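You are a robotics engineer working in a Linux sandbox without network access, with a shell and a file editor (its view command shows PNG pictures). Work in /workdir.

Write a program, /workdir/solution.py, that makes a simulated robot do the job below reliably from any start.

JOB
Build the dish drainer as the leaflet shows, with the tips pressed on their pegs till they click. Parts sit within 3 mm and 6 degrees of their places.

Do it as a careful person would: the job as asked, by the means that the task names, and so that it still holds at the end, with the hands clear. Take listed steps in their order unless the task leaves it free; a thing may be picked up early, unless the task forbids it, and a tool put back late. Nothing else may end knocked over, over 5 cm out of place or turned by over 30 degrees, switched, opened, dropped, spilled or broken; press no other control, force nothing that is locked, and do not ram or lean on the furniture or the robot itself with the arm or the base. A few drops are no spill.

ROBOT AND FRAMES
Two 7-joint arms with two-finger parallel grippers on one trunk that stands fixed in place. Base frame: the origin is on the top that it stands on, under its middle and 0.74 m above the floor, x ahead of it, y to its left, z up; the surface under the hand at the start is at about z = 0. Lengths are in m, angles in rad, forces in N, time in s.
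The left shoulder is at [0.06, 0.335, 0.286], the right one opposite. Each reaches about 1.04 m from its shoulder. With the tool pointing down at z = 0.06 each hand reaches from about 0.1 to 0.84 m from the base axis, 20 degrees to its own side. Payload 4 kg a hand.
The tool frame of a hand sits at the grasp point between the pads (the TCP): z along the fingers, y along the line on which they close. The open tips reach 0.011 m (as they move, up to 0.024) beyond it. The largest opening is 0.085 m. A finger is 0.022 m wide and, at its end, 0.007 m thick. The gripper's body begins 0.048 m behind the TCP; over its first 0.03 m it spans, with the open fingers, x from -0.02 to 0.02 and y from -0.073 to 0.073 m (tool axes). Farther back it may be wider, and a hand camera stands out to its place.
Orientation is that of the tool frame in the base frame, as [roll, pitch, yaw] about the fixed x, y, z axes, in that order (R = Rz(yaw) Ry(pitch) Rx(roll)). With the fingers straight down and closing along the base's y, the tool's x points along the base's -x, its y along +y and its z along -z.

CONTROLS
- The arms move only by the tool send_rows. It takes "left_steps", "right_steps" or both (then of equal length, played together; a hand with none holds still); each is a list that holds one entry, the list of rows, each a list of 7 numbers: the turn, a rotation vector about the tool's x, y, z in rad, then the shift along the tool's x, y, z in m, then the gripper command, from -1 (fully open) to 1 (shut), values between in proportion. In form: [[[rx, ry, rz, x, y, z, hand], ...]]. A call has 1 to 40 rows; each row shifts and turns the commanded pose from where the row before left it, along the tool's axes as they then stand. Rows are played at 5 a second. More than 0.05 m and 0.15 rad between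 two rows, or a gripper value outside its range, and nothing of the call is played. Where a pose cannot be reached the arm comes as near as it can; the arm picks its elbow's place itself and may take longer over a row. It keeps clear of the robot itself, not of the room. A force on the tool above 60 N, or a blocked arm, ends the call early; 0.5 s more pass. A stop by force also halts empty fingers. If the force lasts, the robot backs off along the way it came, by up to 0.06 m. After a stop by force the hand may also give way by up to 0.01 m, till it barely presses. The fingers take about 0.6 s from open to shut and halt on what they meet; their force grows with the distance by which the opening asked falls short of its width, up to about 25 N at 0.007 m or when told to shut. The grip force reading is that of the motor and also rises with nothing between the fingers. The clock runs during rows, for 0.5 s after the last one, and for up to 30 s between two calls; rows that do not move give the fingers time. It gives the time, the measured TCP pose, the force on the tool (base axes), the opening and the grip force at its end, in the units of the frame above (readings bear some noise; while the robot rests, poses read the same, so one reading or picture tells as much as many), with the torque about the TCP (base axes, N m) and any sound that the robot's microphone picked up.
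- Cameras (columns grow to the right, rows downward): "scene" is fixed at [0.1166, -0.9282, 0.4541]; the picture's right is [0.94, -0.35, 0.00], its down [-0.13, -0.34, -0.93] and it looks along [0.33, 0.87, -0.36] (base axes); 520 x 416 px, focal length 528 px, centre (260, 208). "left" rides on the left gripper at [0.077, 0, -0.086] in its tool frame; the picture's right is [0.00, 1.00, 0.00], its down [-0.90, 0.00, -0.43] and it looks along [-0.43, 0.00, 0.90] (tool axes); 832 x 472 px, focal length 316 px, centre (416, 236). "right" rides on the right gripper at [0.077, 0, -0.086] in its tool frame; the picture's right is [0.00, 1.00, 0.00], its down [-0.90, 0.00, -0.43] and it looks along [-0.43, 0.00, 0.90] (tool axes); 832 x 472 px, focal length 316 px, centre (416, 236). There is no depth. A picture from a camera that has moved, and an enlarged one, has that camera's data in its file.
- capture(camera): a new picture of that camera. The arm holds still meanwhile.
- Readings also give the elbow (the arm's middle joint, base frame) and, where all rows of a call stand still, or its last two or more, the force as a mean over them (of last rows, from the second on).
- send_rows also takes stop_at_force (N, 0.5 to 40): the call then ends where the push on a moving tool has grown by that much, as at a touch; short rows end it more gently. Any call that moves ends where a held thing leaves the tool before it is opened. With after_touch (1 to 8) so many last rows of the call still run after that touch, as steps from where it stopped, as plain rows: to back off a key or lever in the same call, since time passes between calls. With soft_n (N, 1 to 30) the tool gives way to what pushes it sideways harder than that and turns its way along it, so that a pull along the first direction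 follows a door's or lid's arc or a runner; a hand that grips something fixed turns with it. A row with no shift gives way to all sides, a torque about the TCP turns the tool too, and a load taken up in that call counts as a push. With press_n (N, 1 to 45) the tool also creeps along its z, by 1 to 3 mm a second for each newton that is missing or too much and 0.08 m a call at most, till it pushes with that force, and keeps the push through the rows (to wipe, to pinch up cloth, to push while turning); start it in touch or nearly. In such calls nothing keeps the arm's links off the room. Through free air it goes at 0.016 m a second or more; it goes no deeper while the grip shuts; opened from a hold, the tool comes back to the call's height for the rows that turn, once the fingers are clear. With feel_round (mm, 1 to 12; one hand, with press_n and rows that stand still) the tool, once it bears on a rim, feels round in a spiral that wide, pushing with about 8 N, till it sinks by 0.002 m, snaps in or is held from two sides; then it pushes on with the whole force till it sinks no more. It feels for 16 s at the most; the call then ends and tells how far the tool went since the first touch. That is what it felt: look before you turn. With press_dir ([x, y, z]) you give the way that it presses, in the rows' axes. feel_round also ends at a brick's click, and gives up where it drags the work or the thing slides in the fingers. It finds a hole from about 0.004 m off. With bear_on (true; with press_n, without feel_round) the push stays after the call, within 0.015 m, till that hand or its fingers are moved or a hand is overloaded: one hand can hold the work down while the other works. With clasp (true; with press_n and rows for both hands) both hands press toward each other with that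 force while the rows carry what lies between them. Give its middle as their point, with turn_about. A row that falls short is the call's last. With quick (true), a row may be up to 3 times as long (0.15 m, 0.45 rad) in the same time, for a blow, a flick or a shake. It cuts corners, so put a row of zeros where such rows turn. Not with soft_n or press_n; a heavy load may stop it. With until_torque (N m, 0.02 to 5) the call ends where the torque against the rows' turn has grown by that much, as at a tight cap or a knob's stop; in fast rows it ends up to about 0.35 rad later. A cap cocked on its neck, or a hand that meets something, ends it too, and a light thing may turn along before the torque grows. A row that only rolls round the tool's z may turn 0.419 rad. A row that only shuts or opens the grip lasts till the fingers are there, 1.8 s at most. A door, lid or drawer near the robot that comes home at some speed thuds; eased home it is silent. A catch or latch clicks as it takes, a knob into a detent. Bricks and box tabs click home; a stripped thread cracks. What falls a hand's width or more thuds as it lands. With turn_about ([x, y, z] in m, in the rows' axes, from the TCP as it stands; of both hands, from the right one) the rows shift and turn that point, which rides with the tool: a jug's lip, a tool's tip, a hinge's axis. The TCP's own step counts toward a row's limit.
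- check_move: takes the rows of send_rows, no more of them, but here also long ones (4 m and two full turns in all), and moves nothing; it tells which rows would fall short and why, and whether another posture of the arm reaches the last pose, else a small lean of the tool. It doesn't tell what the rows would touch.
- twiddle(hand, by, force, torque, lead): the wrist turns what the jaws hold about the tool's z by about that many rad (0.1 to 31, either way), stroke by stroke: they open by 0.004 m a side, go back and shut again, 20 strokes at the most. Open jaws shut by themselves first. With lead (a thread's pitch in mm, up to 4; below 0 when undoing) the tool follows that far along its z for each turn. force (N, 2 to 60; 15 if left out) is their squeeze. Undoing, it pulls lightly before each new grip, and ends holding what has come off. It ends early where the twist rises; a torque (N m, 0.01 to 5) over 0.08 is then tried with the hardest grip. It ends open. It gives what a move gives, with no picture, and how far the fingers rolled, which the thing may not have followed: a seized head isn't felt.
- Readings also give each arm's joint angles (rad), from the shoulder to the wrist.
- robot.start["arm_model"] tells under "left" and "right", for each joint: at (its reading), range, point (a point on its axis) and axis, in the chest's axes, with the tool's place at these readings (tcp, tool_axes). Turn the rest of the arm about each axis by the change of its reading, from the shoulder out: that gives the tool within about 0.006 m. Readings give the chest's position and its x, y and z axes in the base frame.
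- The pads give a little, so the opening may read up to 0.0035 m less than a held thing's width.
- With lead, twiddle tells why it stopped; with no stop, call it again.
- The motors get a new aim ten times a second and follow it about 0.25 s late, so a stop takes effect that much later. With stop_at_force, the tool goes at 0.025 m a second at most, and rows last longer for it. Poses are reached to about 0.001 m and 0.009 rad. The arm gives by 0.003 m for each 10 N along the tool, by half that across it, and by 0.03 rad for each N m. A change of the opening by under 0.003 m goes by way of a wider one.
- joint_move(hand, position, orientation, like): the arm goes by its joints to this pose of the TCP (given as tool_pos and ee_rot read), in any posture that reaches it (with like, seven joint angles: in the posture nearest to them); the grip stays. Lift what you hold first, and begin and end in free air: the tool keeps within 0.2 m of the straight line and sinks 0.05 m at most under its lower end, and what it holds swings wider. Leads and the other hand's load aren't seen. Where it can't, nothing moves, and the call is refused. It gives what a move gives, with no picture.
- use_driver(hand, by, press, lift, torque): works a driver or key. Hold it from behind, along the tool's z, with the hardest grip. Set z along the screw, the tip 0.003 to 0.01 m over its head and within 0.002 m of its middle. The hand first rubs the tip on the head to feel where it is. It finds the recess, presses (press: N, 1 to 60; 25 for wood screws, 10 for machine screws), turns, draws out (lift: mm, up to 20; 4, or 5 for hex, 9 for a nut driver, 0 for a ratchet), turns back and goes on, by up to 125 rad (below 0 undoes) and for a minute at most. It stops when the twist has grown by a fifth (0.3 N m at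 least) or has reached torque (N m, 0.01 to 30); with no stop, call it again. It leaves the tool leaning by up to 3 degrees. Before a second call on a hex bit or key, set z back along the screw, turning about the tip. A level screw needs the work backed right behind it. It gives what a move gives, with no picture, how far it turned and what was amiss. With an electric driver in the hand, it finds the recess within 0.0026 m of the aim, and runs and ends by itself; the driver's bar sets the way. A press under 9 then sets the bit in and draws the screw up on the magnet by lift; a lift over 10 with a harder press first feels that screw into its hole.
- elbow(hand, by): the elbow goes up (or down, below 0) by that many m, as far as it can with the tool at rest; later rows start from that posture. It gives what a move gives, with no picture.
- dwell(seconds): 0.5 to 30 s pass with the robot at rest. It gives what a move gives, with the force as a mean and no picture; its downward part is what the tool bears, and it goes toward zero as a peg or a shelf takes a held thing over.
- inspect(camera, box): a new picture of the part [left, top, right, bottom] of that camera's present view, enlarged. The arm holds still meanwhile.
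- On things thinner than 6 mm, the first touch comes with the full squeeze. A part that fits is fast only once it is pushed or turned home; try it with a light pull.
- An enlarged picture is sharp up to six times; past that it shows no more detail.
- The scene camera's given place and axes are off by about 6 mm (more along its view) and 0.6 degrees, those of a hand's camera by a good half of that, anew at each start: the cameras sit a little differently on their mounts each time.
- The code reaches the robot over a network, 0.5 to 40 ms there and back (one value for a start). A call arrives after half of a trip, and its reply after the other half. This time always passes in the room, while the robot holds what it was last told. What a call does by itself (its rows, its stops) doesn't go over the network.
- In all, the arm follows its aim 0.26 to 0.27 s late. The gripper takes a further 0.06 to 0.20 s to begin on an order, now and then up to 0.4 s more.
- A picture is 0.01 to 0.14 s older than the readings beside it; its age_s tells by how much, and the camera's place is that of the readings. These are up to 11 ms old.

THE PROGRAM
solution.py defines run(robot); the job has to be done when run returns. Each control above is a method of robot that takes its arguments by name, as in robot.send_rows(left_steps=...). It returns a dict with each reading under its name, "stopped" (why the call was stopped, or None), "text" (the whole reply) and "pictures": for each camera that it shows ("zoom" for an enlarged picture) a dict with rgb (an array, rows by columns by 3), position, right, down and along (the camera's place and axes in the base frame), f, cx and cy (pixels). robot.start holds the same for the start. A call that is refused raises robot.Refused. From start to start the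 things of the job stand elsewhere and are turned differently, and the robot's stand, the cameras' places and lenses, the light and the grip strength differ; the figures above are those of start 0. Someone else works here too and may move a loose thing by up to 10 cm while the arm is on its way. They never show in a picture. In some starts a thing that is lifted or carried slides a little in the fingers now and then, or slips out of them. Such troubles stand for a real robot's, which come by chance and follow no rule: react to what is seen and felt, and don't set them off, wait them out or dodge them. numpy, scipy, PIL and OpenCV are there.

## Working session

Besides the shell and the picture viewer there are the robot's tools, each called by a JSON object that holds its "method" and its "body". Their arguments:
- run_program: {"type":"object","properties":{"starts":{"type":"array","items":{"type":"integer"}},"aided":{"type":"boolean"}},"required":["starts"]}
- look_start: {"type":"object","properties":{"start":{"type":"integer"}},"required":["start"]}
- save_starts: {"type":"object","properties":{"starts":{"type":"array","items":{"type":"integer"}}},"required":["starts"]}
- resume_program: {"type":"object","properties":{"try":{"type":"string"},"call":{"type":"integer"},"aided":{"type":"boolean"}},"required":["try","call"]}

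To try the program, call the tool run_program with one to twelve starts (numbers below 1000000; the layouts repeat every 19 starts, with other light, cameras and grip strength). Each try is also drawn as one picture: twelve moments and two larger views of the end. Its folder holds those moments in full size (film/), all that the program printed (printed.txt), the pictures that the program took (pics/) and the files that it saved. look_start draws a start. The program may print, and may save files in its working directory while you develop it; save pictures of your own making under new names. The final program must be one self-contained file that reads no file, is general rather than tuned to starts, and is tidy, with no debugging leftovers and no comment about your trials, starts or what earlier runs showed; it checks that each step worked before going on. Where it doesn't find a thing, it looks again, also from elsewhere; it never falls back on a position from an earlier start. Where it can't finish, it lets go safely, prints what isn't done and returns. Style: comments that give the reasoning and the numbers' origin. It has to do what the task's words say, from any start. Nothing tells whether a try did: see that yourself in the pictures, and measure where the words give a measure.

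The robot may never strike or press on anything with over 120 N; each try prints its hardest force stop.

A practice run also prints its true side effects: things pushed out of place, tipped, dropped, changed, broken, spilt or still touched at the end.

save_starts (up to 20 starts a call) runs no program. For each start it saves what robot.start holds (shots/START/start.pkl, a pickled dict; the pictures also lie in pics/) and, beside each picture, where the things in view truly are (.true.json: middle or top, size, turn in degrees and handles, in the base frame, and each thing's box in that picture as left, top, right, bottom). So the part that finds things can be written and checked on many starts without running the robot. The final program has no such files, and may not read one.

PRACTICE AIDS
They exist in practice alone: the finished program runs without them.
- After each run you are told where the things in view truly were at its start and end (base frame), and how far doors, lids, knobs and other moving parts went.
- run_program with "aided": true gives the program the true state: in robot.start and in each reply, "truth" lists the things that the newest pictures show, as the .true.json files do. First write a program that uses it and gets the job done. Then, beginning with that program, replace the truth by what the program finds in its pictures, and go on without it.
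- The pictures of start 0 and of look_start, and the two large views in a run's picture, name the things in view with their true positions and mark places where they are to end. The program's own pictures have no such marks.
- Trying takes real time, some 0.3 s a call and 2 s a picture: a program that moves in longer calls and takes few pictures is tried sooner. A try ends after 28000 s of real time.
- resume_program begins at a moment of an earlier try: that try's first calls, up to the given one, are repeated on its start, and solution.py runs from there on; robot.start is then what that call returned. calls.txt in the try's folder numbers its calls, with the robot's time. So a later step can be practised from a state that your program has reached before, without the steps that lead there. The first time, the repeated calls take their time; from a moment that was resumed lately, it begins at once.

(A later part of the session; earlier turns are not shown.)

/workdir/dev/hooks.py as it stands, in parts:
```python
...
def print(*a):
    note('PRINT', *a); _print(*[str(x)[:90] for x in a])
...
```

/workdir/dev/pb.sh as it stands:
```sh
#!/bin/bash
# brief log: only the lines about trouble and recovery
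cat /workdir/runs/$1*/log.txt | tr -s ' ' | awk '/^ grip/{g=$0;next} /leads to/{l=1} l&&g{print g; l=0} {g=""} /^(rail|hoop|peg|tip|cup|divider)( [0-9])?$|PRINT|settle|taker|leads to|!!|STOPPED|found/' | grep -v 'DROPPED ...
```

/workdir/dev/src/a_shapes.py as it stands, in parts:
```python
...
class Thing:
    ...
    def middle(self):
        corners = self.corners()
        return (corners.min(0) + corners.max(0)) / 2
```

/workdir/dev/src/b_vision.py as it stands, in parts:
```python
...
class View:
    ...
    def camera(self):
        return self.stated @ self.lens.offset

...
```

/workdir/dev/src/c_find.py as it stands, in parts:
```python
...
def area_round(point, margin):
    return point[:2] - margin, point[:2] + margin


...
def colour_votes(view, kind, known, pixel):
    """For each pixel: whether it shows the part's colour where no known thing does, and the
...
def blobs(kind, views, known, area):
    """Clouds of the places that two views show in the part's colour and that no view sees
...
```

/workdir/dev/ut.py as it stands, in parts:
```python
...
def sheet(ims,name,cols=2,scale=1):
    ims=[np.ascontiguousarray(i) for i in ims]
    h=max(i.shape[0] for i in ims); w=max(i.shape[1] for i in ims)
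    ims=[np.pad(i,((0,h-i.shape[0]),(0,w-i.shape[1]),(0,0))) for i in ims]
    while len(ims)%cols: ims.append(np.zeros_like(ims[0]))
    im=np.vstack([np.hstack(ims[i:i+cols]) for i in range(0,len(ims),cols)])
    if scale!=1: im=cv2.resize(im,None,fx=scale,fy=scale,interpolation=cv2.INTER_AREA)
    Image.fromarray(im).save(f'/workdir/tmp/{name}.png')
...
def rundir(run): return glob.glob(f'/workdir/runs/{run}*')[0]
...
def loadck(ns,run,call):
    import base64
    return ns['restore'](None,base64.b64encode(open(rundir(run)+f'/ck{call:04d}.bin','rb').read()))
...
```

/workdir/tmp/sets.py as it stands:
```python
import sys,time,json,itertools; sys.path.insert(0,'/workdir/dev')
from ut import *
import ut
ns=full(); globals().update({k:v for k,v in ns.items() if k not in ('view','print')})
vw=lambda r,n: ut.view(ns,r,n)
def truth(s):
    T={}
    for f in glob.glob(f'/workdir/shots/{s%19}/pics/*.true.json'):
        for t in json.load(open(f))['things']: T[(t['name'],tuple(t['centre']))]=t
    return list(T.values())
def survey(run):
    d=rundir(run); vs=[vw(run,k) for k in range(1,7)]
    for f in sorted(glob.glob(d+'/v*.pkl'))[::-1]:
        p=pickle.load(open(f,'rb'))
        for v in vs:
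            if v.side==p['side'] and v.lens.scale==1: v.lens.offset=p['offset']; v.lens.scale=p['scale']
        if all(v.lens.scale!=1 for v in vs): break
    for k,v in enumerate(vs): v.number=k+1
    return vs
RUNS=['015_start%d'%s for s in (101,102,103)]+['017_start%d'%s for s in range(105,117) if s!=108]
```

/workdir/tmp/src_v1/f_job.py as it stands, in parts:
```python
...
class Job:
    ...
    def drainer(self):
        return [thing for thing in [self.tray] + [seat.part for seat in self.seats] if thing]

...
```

View /workdir/tmp/a.png

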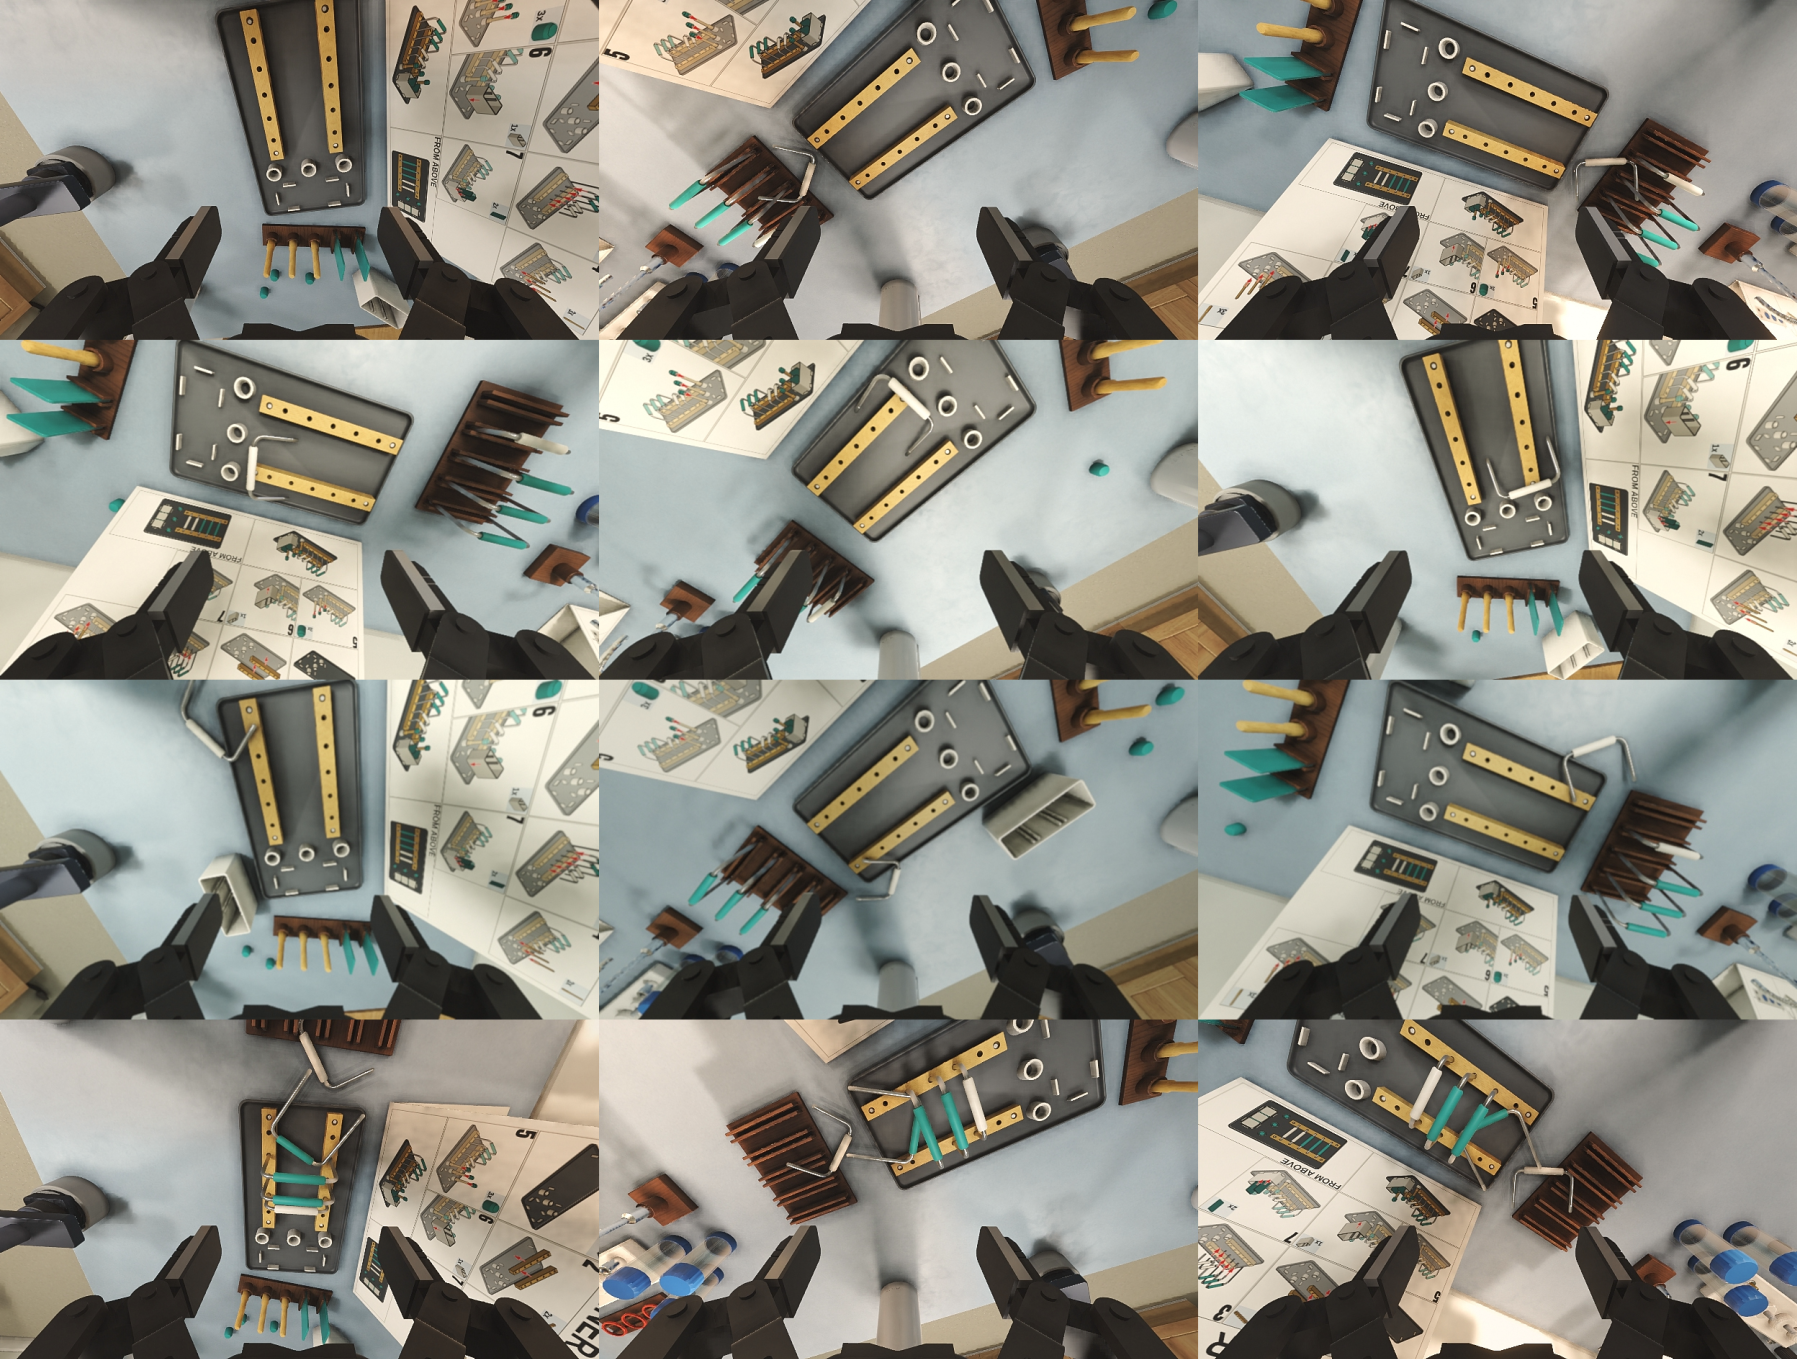

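```bash
cd /workdir/tmp; grep CHECKPOINT ../runs/020_start13[24]/log.txt | grep trouble | head -20 | awk '{printf "%s %s; ", substr($1,18,3), $2}'; cat > t25.py <<'E'
from sets import *
CASES=[('020_start129',181,(43,44,45)),('020_start132',None,(27,28,29)),('020_start134',None,(43,44,45)),('020_start129',596,(138,139,140))]
def ckbefore(r,n):
    """checkpoint in force when view n was taken"""
    last=None
    for l in open(rundir(r)+'/log.txt'):
        if l.startswith('CHECKPOINT'): last=int(l.split()[1])
        if 'settle' in l and ('[%d,'%n) in l: return last
if __name__=='__main__':
  ims=[]
  for r,c,ns_ in CASES:
    j=loadck(ns,r,ckbefore(r,ns_[0])); kind=j.astray.kind; known=j.drainer()+j.loose+j.fixtures
    vs=[vw(r,n) for n in ns_]
    for v in vs:
        pixel=(v.camera[2,3]-.03)/v.focal
        fresh,tops=colour_votes(v,kind,known,pixel); im=v.rgb.astype(np.uint8).copy()
        im[tops>=1]=im[tops>=1]//2+np.uint8([0,0,120]); im[fresh>0]=(255,0,0); ims.append(im)
    area=np.clip(area_round(j.astray.middle(),.25),*j.area)
    print(r,[(np.average(p,0,w).round(3).tolist(),int(w.sum())) for p,w in blobs(kind,vs,known,area)])
  sheet(ims,'a',3,0.72)
E
python t25.py
```

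```text
132 119; 132 308; 132 407; 132 473; 132 496; 132 626; 132 627; 132 648; 132 669; 134 65; 134 123; 134 180; 134 370; 134 432; 134 471; 134 543; 134 568; 134 643; 020_start129 [([0.495, 0.057, 0.054], 24867), ([0.532, 0.055, 0.024], 24493), ([0.42, 0.268, 0.039], 11152), ([0.533, -0.084, 0.024], 11088)]
020_start132 [([0.485, -0.003, 0.052], 64610), ([0.531, 0.051, 0.025], 15496), ([0.407, 0.213, 0.056], 9652), ([0.405, -0.038, 0.041], 8001)]
020_start134 [([0.398, 0.246, 0.058], 29332), ([0.494, 0.08, 0.058], 28721), ([0.533, 0.024, 0.028], 21319), ([0.314, 0.148, 0.023], 14904)]
020_start129 [([0.392, 0.145, 0.03], 6569)]
```

View /workdir/tmp/a.png

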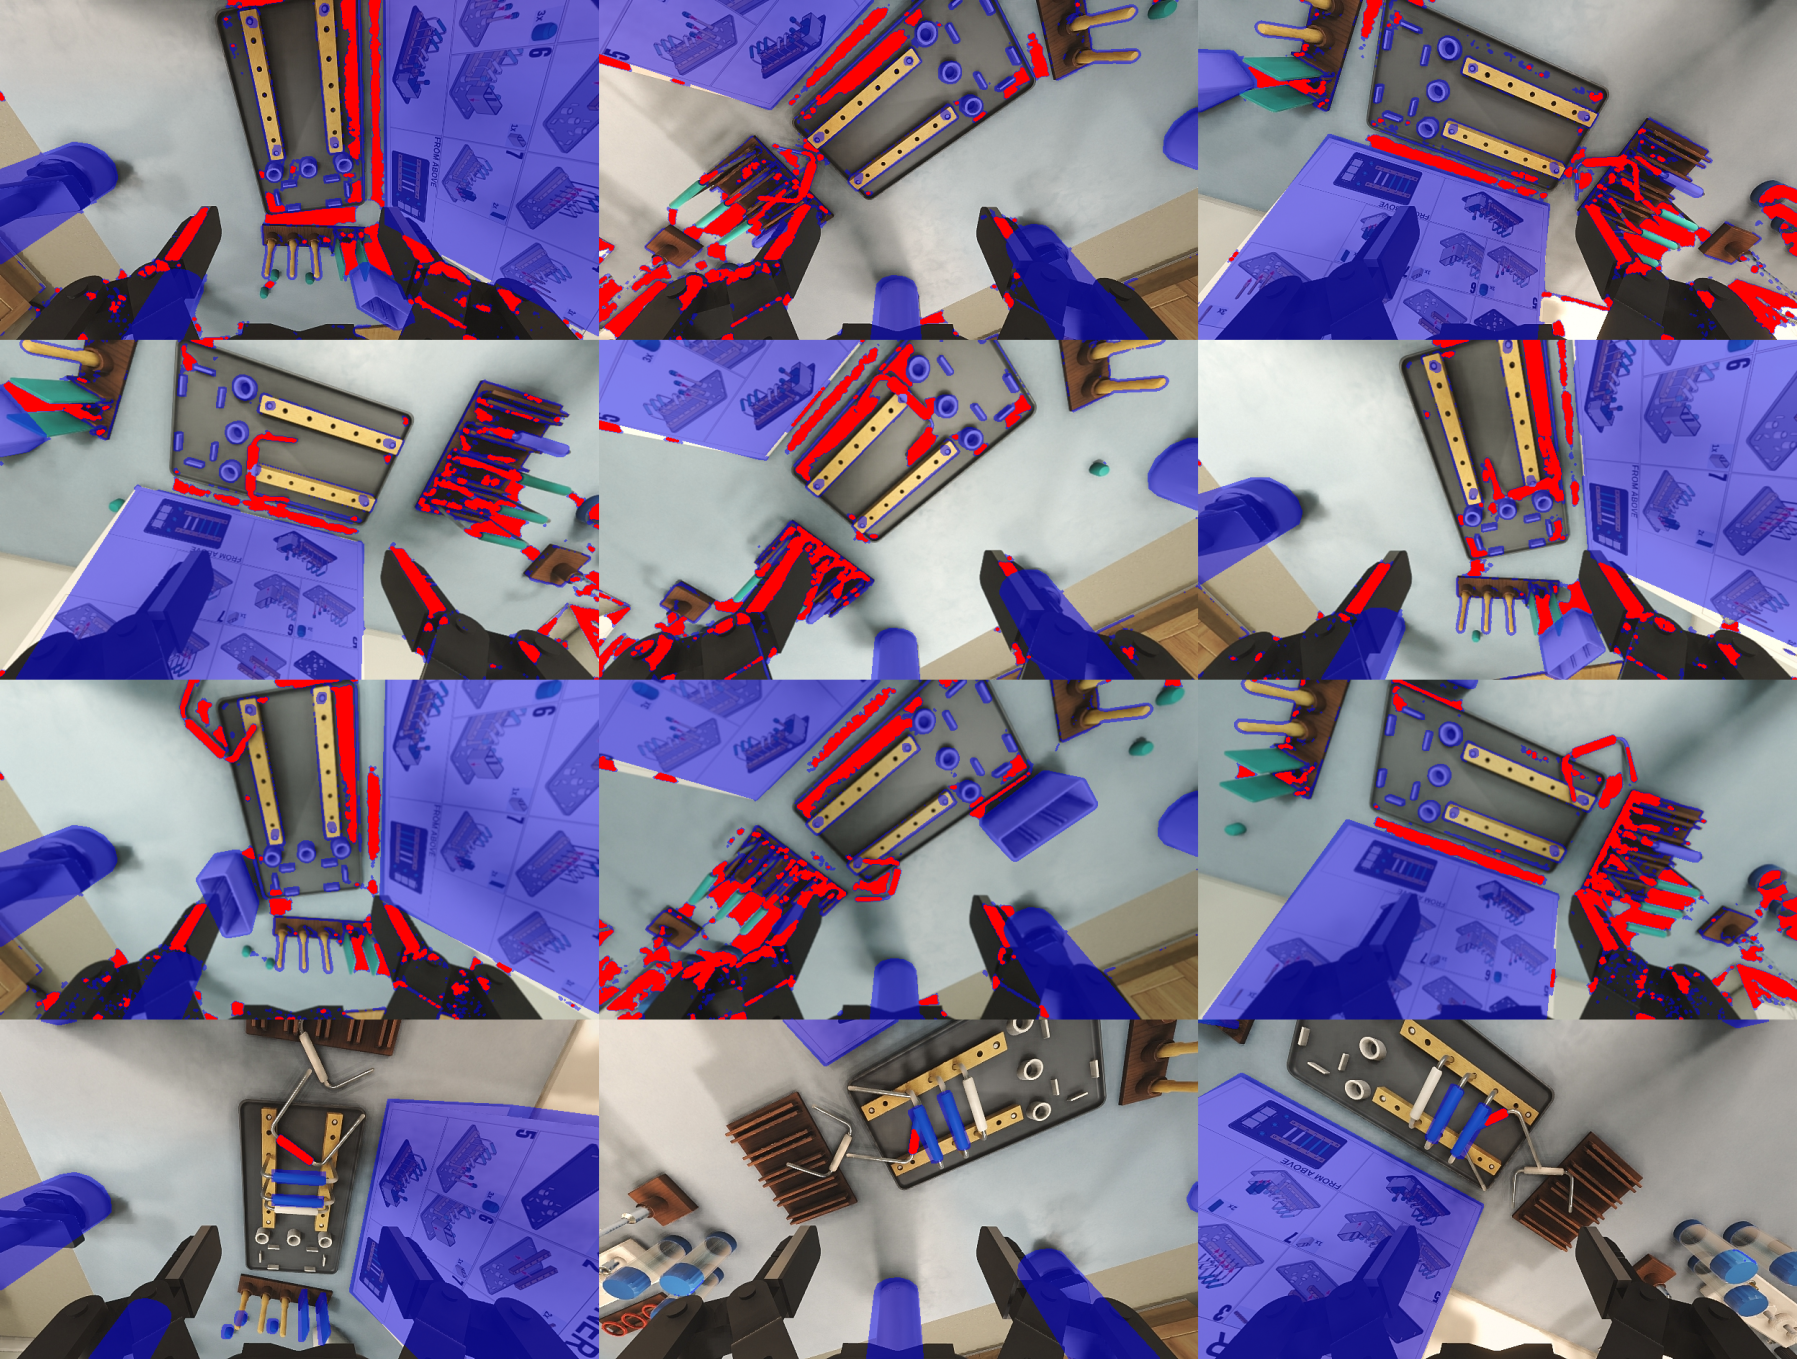

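```bash
cd /workdir; dev/pb.sh 020_start130 | sed -n '8,200p' | awk '/^tip 1/{p=1} p'; echo =====; dev/pb.sh 020_start131 | sed -n '8,32p'; dev/pb.sh 020_start131 | tail -6
```

```text
tip 1
 settle tip [476.72 54.3 159.76 3.05 1.61 59.72] 0.12 -0.01 low 159.13 False [32, 33, 34]
 settle tip [261.77 -30.61 10.74 172.54 87.24 8.59] 0.75 0.78 low -0.43 False [35, 36, 37]
tip 2
 settle tip [413.02 50.08 146.62 -6.04 -2.24 -29.76] 0.12 -0.02 low 145.45 False [44, 45, 46]
 settle tip [319.18 -72.44 10.27 10.7 89.59 -10.18] 0.8 0.76 low -0.18 False [47, 48, 49]
tip 3
 settle tip [354.59 50.44 151.46 -2.04 -1.31 -14.81] 0.13 -0.03 low 151.02 False [56, 57, 58]
 settle tip [ 291.29 -269.91 -0.06 -0.98 -0.38 0. ] 0.88 0.82 low -0.25 False [65, 66, 67]
cup
 settle cup [410.32 -7.04 21.57 3.77 -3.8 179.72] 0.22 0.3 low 15.86 False [74, 75, 76]
 settle cup [ 428.64 -115.02 37.1 77.4 -0.19 179.98] 0.49 0.47 low 12.51 False [77, 78, 79]
 settle cup [ 428.32 -60.01 91.65 -177.89 0.01 0.13] 0.51 0.51 low 11.27 False [80, 81, 82]
 settle cup [ 428.56 -60.03 91.16 -177.83 -0.03 0.12] 0.51 0.51 low 10.74 False [83, 84, 85]
 settle cup [ 428.34 -60.37 89.96 -177.54 -0.13 0.14] 0.51 0.52 low 9.32 False [86, 87, 88]
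 settle cup [427.78 -37.21 53.41 100.91 0.28 -0.06] 0.49 0.57 low 13.53 False [95, 96, 97]
 settle cup [427.79 -37.19 54.77 101.49 0.58 -0.04] 0.46 0.58 low 13.84 False [98, 99, 100]
 settle cup [427.86 -37.47 53.67 101.66 0.35 -0.06] 0.5 0.56 low 12.76 False [101, 102, 103]
 settle cup [427.71 -37.2 53.73 101.1 0.22 -0.06] 0.49 0.57 low 13.67 False [104, 105, 106]
 settle cup [ 428.69 -59.89 92.01 -178. 0.33 0.08] 0.51 0.5 low 11.35 False [114, 115, 116]
 settle cup [ 428.75 -60.08 90.94 177.85 -0.13 -179.9 ] 0.49 0.51 low 10.42 False [117, 118, 119]
 settle cup [ 428.26 -60.08 91.01 -177.85 -0.3 0.17] 0.53 0.53 low 10.33 False [120, 121, 122]
 settle cup [547.6 228.45 17.46 82.21 11.08 96.74] 0.61 0.4 low -18.19 True [123, 124, 125]
PRINT cup: the cup that is missing was not found
 settle cup [417.35 130.21 -0.48 6.97 -1.58 -91.66] 0.04 0.09 low -5.14 False [126, 127, 128]
 settle cup [427.92 -37.1 52.77 100.46 0.31 -0.05] 0.5 0.56 low 13.42 False [129, 130, 131]
 settle cup [428.13 -37.43 53.95 101.77 0.65 -0.01] 0.5 0.55 low 12.59 False [132, 133, 134]
 settle cup [427.88 -37.32 53.5 101.21 0.34 -0.07] 0.49 0.54 low 13.16 False [135, 136, 137]
 settle cup [427.79 -37.42 53.57 101.46 0.34 -0.09] 0.5 0.55 low 12.91 False [138, 139, 140]
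 by joints !! [ 1.58 0.41 1.5 1.64 0.03 1.51 -1.65]
 settle cup [ 428.4 -60.04 91.03 -177.68 -0.2 0.14] 0.51 0.51 low 10.38 False [147, 148, 149]
 settle cup [428.63 -37.39 54.22 102.97 0.37 -0.04] 0.5 0.61 low 11.64 False [150, 151, 152]
PRINT cup: there is none that a hand can get at
divider 1
divider 2
PRINT done: peg 1 peg 2 peg 3 tip 1 tip 2 tip 3
=====
peg 1
 settle peg [477.55 -92.64 49.63 -1.92 5.31 -59.74] 0.3 0.27 low 48.85 False [17, 18, 19]
 settle peg [475.37 -95.4 40.77 179.81 -78.87 64.98] 0.94 0.93 low 16.16 False [20, 21, 22]
 leads to hand
 grip left cost 8.08 site [ 0. 0. 52.] 24.0 0.0 [498.47 -46.32 47.11 180. 11.13 64.79] [ 400. 7.56 236.05 -180. -45. -90. ] 203.1
 taker right cost 2.35 site [ 0. 0. 85.] [401.48 -32.42 253.4 180. -44.03 90.34] [476.86 -95.17 101.16 180. -0. 75.17] 243.8
peg 2
 settle peg [414.66 -93.95 72.09 0.09 0.23 -59.79] 0.0 -0.02 low 72.06 False [32, 33, 34]
 settle peg [ 421.01 -251.53 16.17 -1.01 83.7 76.93] 0.98 0.97 low 8.21 False [35, 36, 37]
 leads to table
 grip right cost 10.19 site [ 0. 0. 85.] 24.0 0.0 [ 434.24 -166.28 43.93 164.93 8.2 74.07] [ 363.65 -502.33 26.8 180. 15. -0. ] 33
 settle peg [ 275.31 -499.08 8.67 -172.25 -88.3 -8.43] 0.98 0.94 low -0.38 False [41, 42, 43]
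 settle peg [ 275.39 -499.14 9.41 -173.54 -87.98 -7.12] 0.94 0.87 low 0.01 False [44, 45, 46]
 leads to hand
 grip right cost 19.08 site [ 0. 0. 52.] 24.0 0.0 [ 327.94 -499.75 24.26 180. 2.01 -0.66] [400. -7.56 236.05 180. -45. 90. ] 424.5
 taker left cost 12.3 site [ 0. 0. 85.] [ 396.47 29.11 253.58 -128.06 32.85 -125.04] [ 409.86 -95.8 99.82 -180. 60. -179.85] 465.9
 held [ 0.13 -0.11 -2.19 -0.08 -5.47 -0. ] 0.75 0.2 51 !!
 on the rim !!
 STOPPED stopped in row 2 (left hand): it sank and bears again, or is held from two sides; the commanded pose
peg 3
 by joints !! [-1.58 0.6 -1.5 1.53 0.15 1.61 1.65]
 settle peg [353.08 -96.37 53.01 -1.96 0.61 -45.14] 0.05 -0.06 low 52.72 False [57, 58, 59]
 settle peg [ 374.2 -246.98 15.29 -0.12 -84.35 -126.53] 1.0 0.99 low 7.33 False [60, 61, 62]
 leads to hand
 grip left cost 20.56 site [ 0. 0. 85.] 24.0 0.0 [ 420.29 -177.81 39.7 165. -5.65 53.34] [ 400. -15.77 259.38 -180. -45. -90. ] 58
 settle peg [ 381.25 -247.84 16.26 69.53 -74.22 165.06] 1.0 0.97 low 8.32 False [147, 148, 149]
 settle peg [ 381.67 -248.11 15.85 68.77 -74.14 165.86] 0.99 0.99 low 7.9 False [150, 151, 152]
 there? [-0.56 -0.2 -0.06 0.02 -0.06 -0. ] 0.13 0.07 0.08 154 !!
PRINT tip 1: it is not between the fingers
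PRINT time limit
PRINT done: peg 1 peg 2
```

```bash
cd /workdir; dev/pb.sh 020_start133 | sed -n '8,62p' | grep -v 'low [5-9][0-9]\.\|low 1[0-9][0-9]\.'
```

```text
peg 1
 settle peg [ 383.56 -166.54 9.68 179.82 -87.75 -10.67] 0.75 0.82 low -0.13 False [20, 21, 22]
 leads to hand
 grip left cost 16.72 site [ 0. 0. 52.] 24.0 0.0 [ 431.73 -175.77 26.69 180. -12.75 -10.85] [409.4 9.85 233.17 139.12 -57.3 -76.14
 taker right cost 1.97 site [ 0. 0. 85.] [400.33 -32.27 256.45 180. -28.27 91.21] [479.74 -45.51 103.38 180. 15. 0.06] 233.1
peg 2
 settle peg [ 386.8 -142.27 24.38 180. -83.89 35.77] 0.96 0.95 low 8.08 False [35, 36, 37]
 leads to hand
 grip left cost 14.77 site [ 0. 0. 22.] 28.0 0.0 [ 402.38 -131.05 39.15 180. -8.89 35.77] [408.37 30.39 210.11 139.12 -57.3 -76.14
 taker right cost 2.01 site [ 0. 0. 85.] [399.78 -29.48 260.35 180. -13.88 90.5 ] [421.53 -45.63 103.87 180. 30. 0.13] 362.1
 held [ 1.08 -0.44 -2.23 0.09 -1.9 -0. ] 0.78 0.16 42 !!
peg 3
 settle peg [ 347.75 -166.42 -0.19 -0.11 0.27 74.1 ] 0.83 0.72 low -0.23 False [50, 51, 52]
tip 1
 settle tip [ 369.32 -362.33 -0.35 -0.14 1.01 -0. ] 0.88 0.96 low -0.53 False [69, 70, 71]
tip 2
 settle tip [ 230.26 -188.65 10.54 -4.89 89.56 5.18] 0.8 0.97 low 0.09 False [81, 82, 83]
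tip 3
 by joints !! [ 1.67 0.83 1.83 1.62 -0.81 1.73 -1.2 ]
 settle tip [ 213.41 -195.86 16.96 -172.43 56.65 34.52] 0.68 0.82 low -0.63 False [93, 94, 95]
 leads to hand
 grip left cost 17.07 site [0. 0. 7.] 33.0 0.0 [ 213.23 -195.95 27.53 -180. -3.03 25.48] [ 400. 16.75 215.19 -180. 75. 90. ] 788.5
 taker right cost 7.98 site [ 0. 0. 12.] [ 404.89 -13.57 234.05 -130.06 20.38 22.68] [ 347.61 -43.97 123.24 -180. 30. 165.43] 825.
 held [ 1.31 0.19 -0.44 0.01 6.76 -0. ] 0.7 0.04 100 !!
cup
 settle cup [ 422.39 -207.82 34.23 81.71 1.61 -170.98] 0.89 0.82 low 7.85 False [107, 108, 109]
 leads to hand
 grip left cost 17.3 site [30. 10. 40.] 85.0 0.0 [ 387.43 -175.93 57.05 170.29 31.26 -175.82] [415.98 21.27 241.27 135. 0. 0. ] 95
 by joints !! [-1.4 1.1 -2.11 1.53 0.62 1.85 1. ]
 held [-0.94 -0.36 -0.6 -1.12 3.03 -0.03] 0.86 0.65 112 !!
 taker right cost 7.22 site [ 0. 23.5 68. ] [ 419.72 -43.13 238.1 -142.74 0.43 44.02] [ 421.52 -127.76 91.78 180. 30. 0.02] 1016.4
 blocked !! [ 9.94 -9.88 18.9 ]
PRINT cup: the fingers met something on their way to it
 settle cup [ 422.12 -206.83 35.31 81.38 1.77 -170.65] 0.85 0.71 low 8.78 False [115, 116, 117]
 settle cup [ 422.17 -206.78 33.94 81. 1.68 -170.63] 0.88 0.82 low 7.53 False [118, 119, 120]
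 leads to hand
 grip left cost 18.05 site [30. 10. 40.] 85.0 0.0 [ 387.02 -175.41 57.18 169.45 31.27 -175.88] [415.98 21.27 241.27 135. 0. 0. ] 1
 taker right cost 7.48 site [ 0. 23.5 68. ] [ 411.08 -43.26 233.17 -138.26 -20.71 21.32] [ 415.06 -127.77 89.17 180. 0. 0.02] 1160
 blocked !! [ 0.37 -14.52 14.81]
PRINT cup: the fingers met something on their way to it
 settle cup [ 422.28 -205.68 35.16 81.14 1.84 -170.43] 0.84 0.71 low 8.58 False [126, 127, 128]
 settle cup [ 422.28 -205.75 34.64 81.18 1.82 -170.42] 0.91 0.82 low 8.07 False [129, 130, 131]
 leads to hand
 grip left cost 17.75 site [30. 10. 40.] 85.0 0.0 [ 386.95 -174.43 57.69 169.65 31.42 -175.58] [415.98 21.27 241.27 135. 0. 0. ] 1
 taker right cost 6.92 site [ 0. 23.5 68. ] [ 414.66 -45.12 235.2 -141.19 -9.43 31.86] [ 419. -127.76 91.28 180. 15. 0.02] 1300.7
 blocked !! [ 5.22 -11.61 16.05]
PRINT cup: the fingers met something on their way to it
 settle cup [ 420.76 -204.51 35.47 81.2 1.83 -170.33] 0.85 0.7 low 8.89 False [137, 138, 139]
```

```bash
cd /workdir; ls; wc -l dev/src/*.py; cat dev/build.sh; ls runs | tail -30
```

```text
__pycache__
dev
pics
runs
shots
solution.py
start0
tmp
   301 dev/src/a_shapes.py
   289 dev/src/b_vision.py
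   338 dev/src/c_find.py
   243 dev/src/d_motion.py
   291 dev/src/e_plan.py
   333 dev/src/f_bench.py
   428 dev/src/g_job.py
  2223 total
#!/bin/bash
cd /workdir/dev
if [ "$1" = final ]; then python - <<'P'
import glob
parts=[''.join(l for l in open(f) if not l.rstrip().endswith('# LOG')).strip('\n') for f in sorted(glob.glob('src/*.py'))]
open('../solution.py','w').write('\n\n\n'.join(parts)+'\n')
P
else cat src/*.py hooks.py $1 > ../solution.py; fi
python -m py_compile ../solution.py
017_start106
017_start107
017_start108
017_start109
017_start110
017_start111
017_start112
017_start113
017_start114
017_start115
017_start116
018_start0
019_start117
019_start118
019_start119
019_start120
019_start121
019_start122
019_start123
019_start124
019_start125
019_start126
019_start127
019_start128
020_start129
020_start130
020_start131
020_start132
020_start133
020_start134
```

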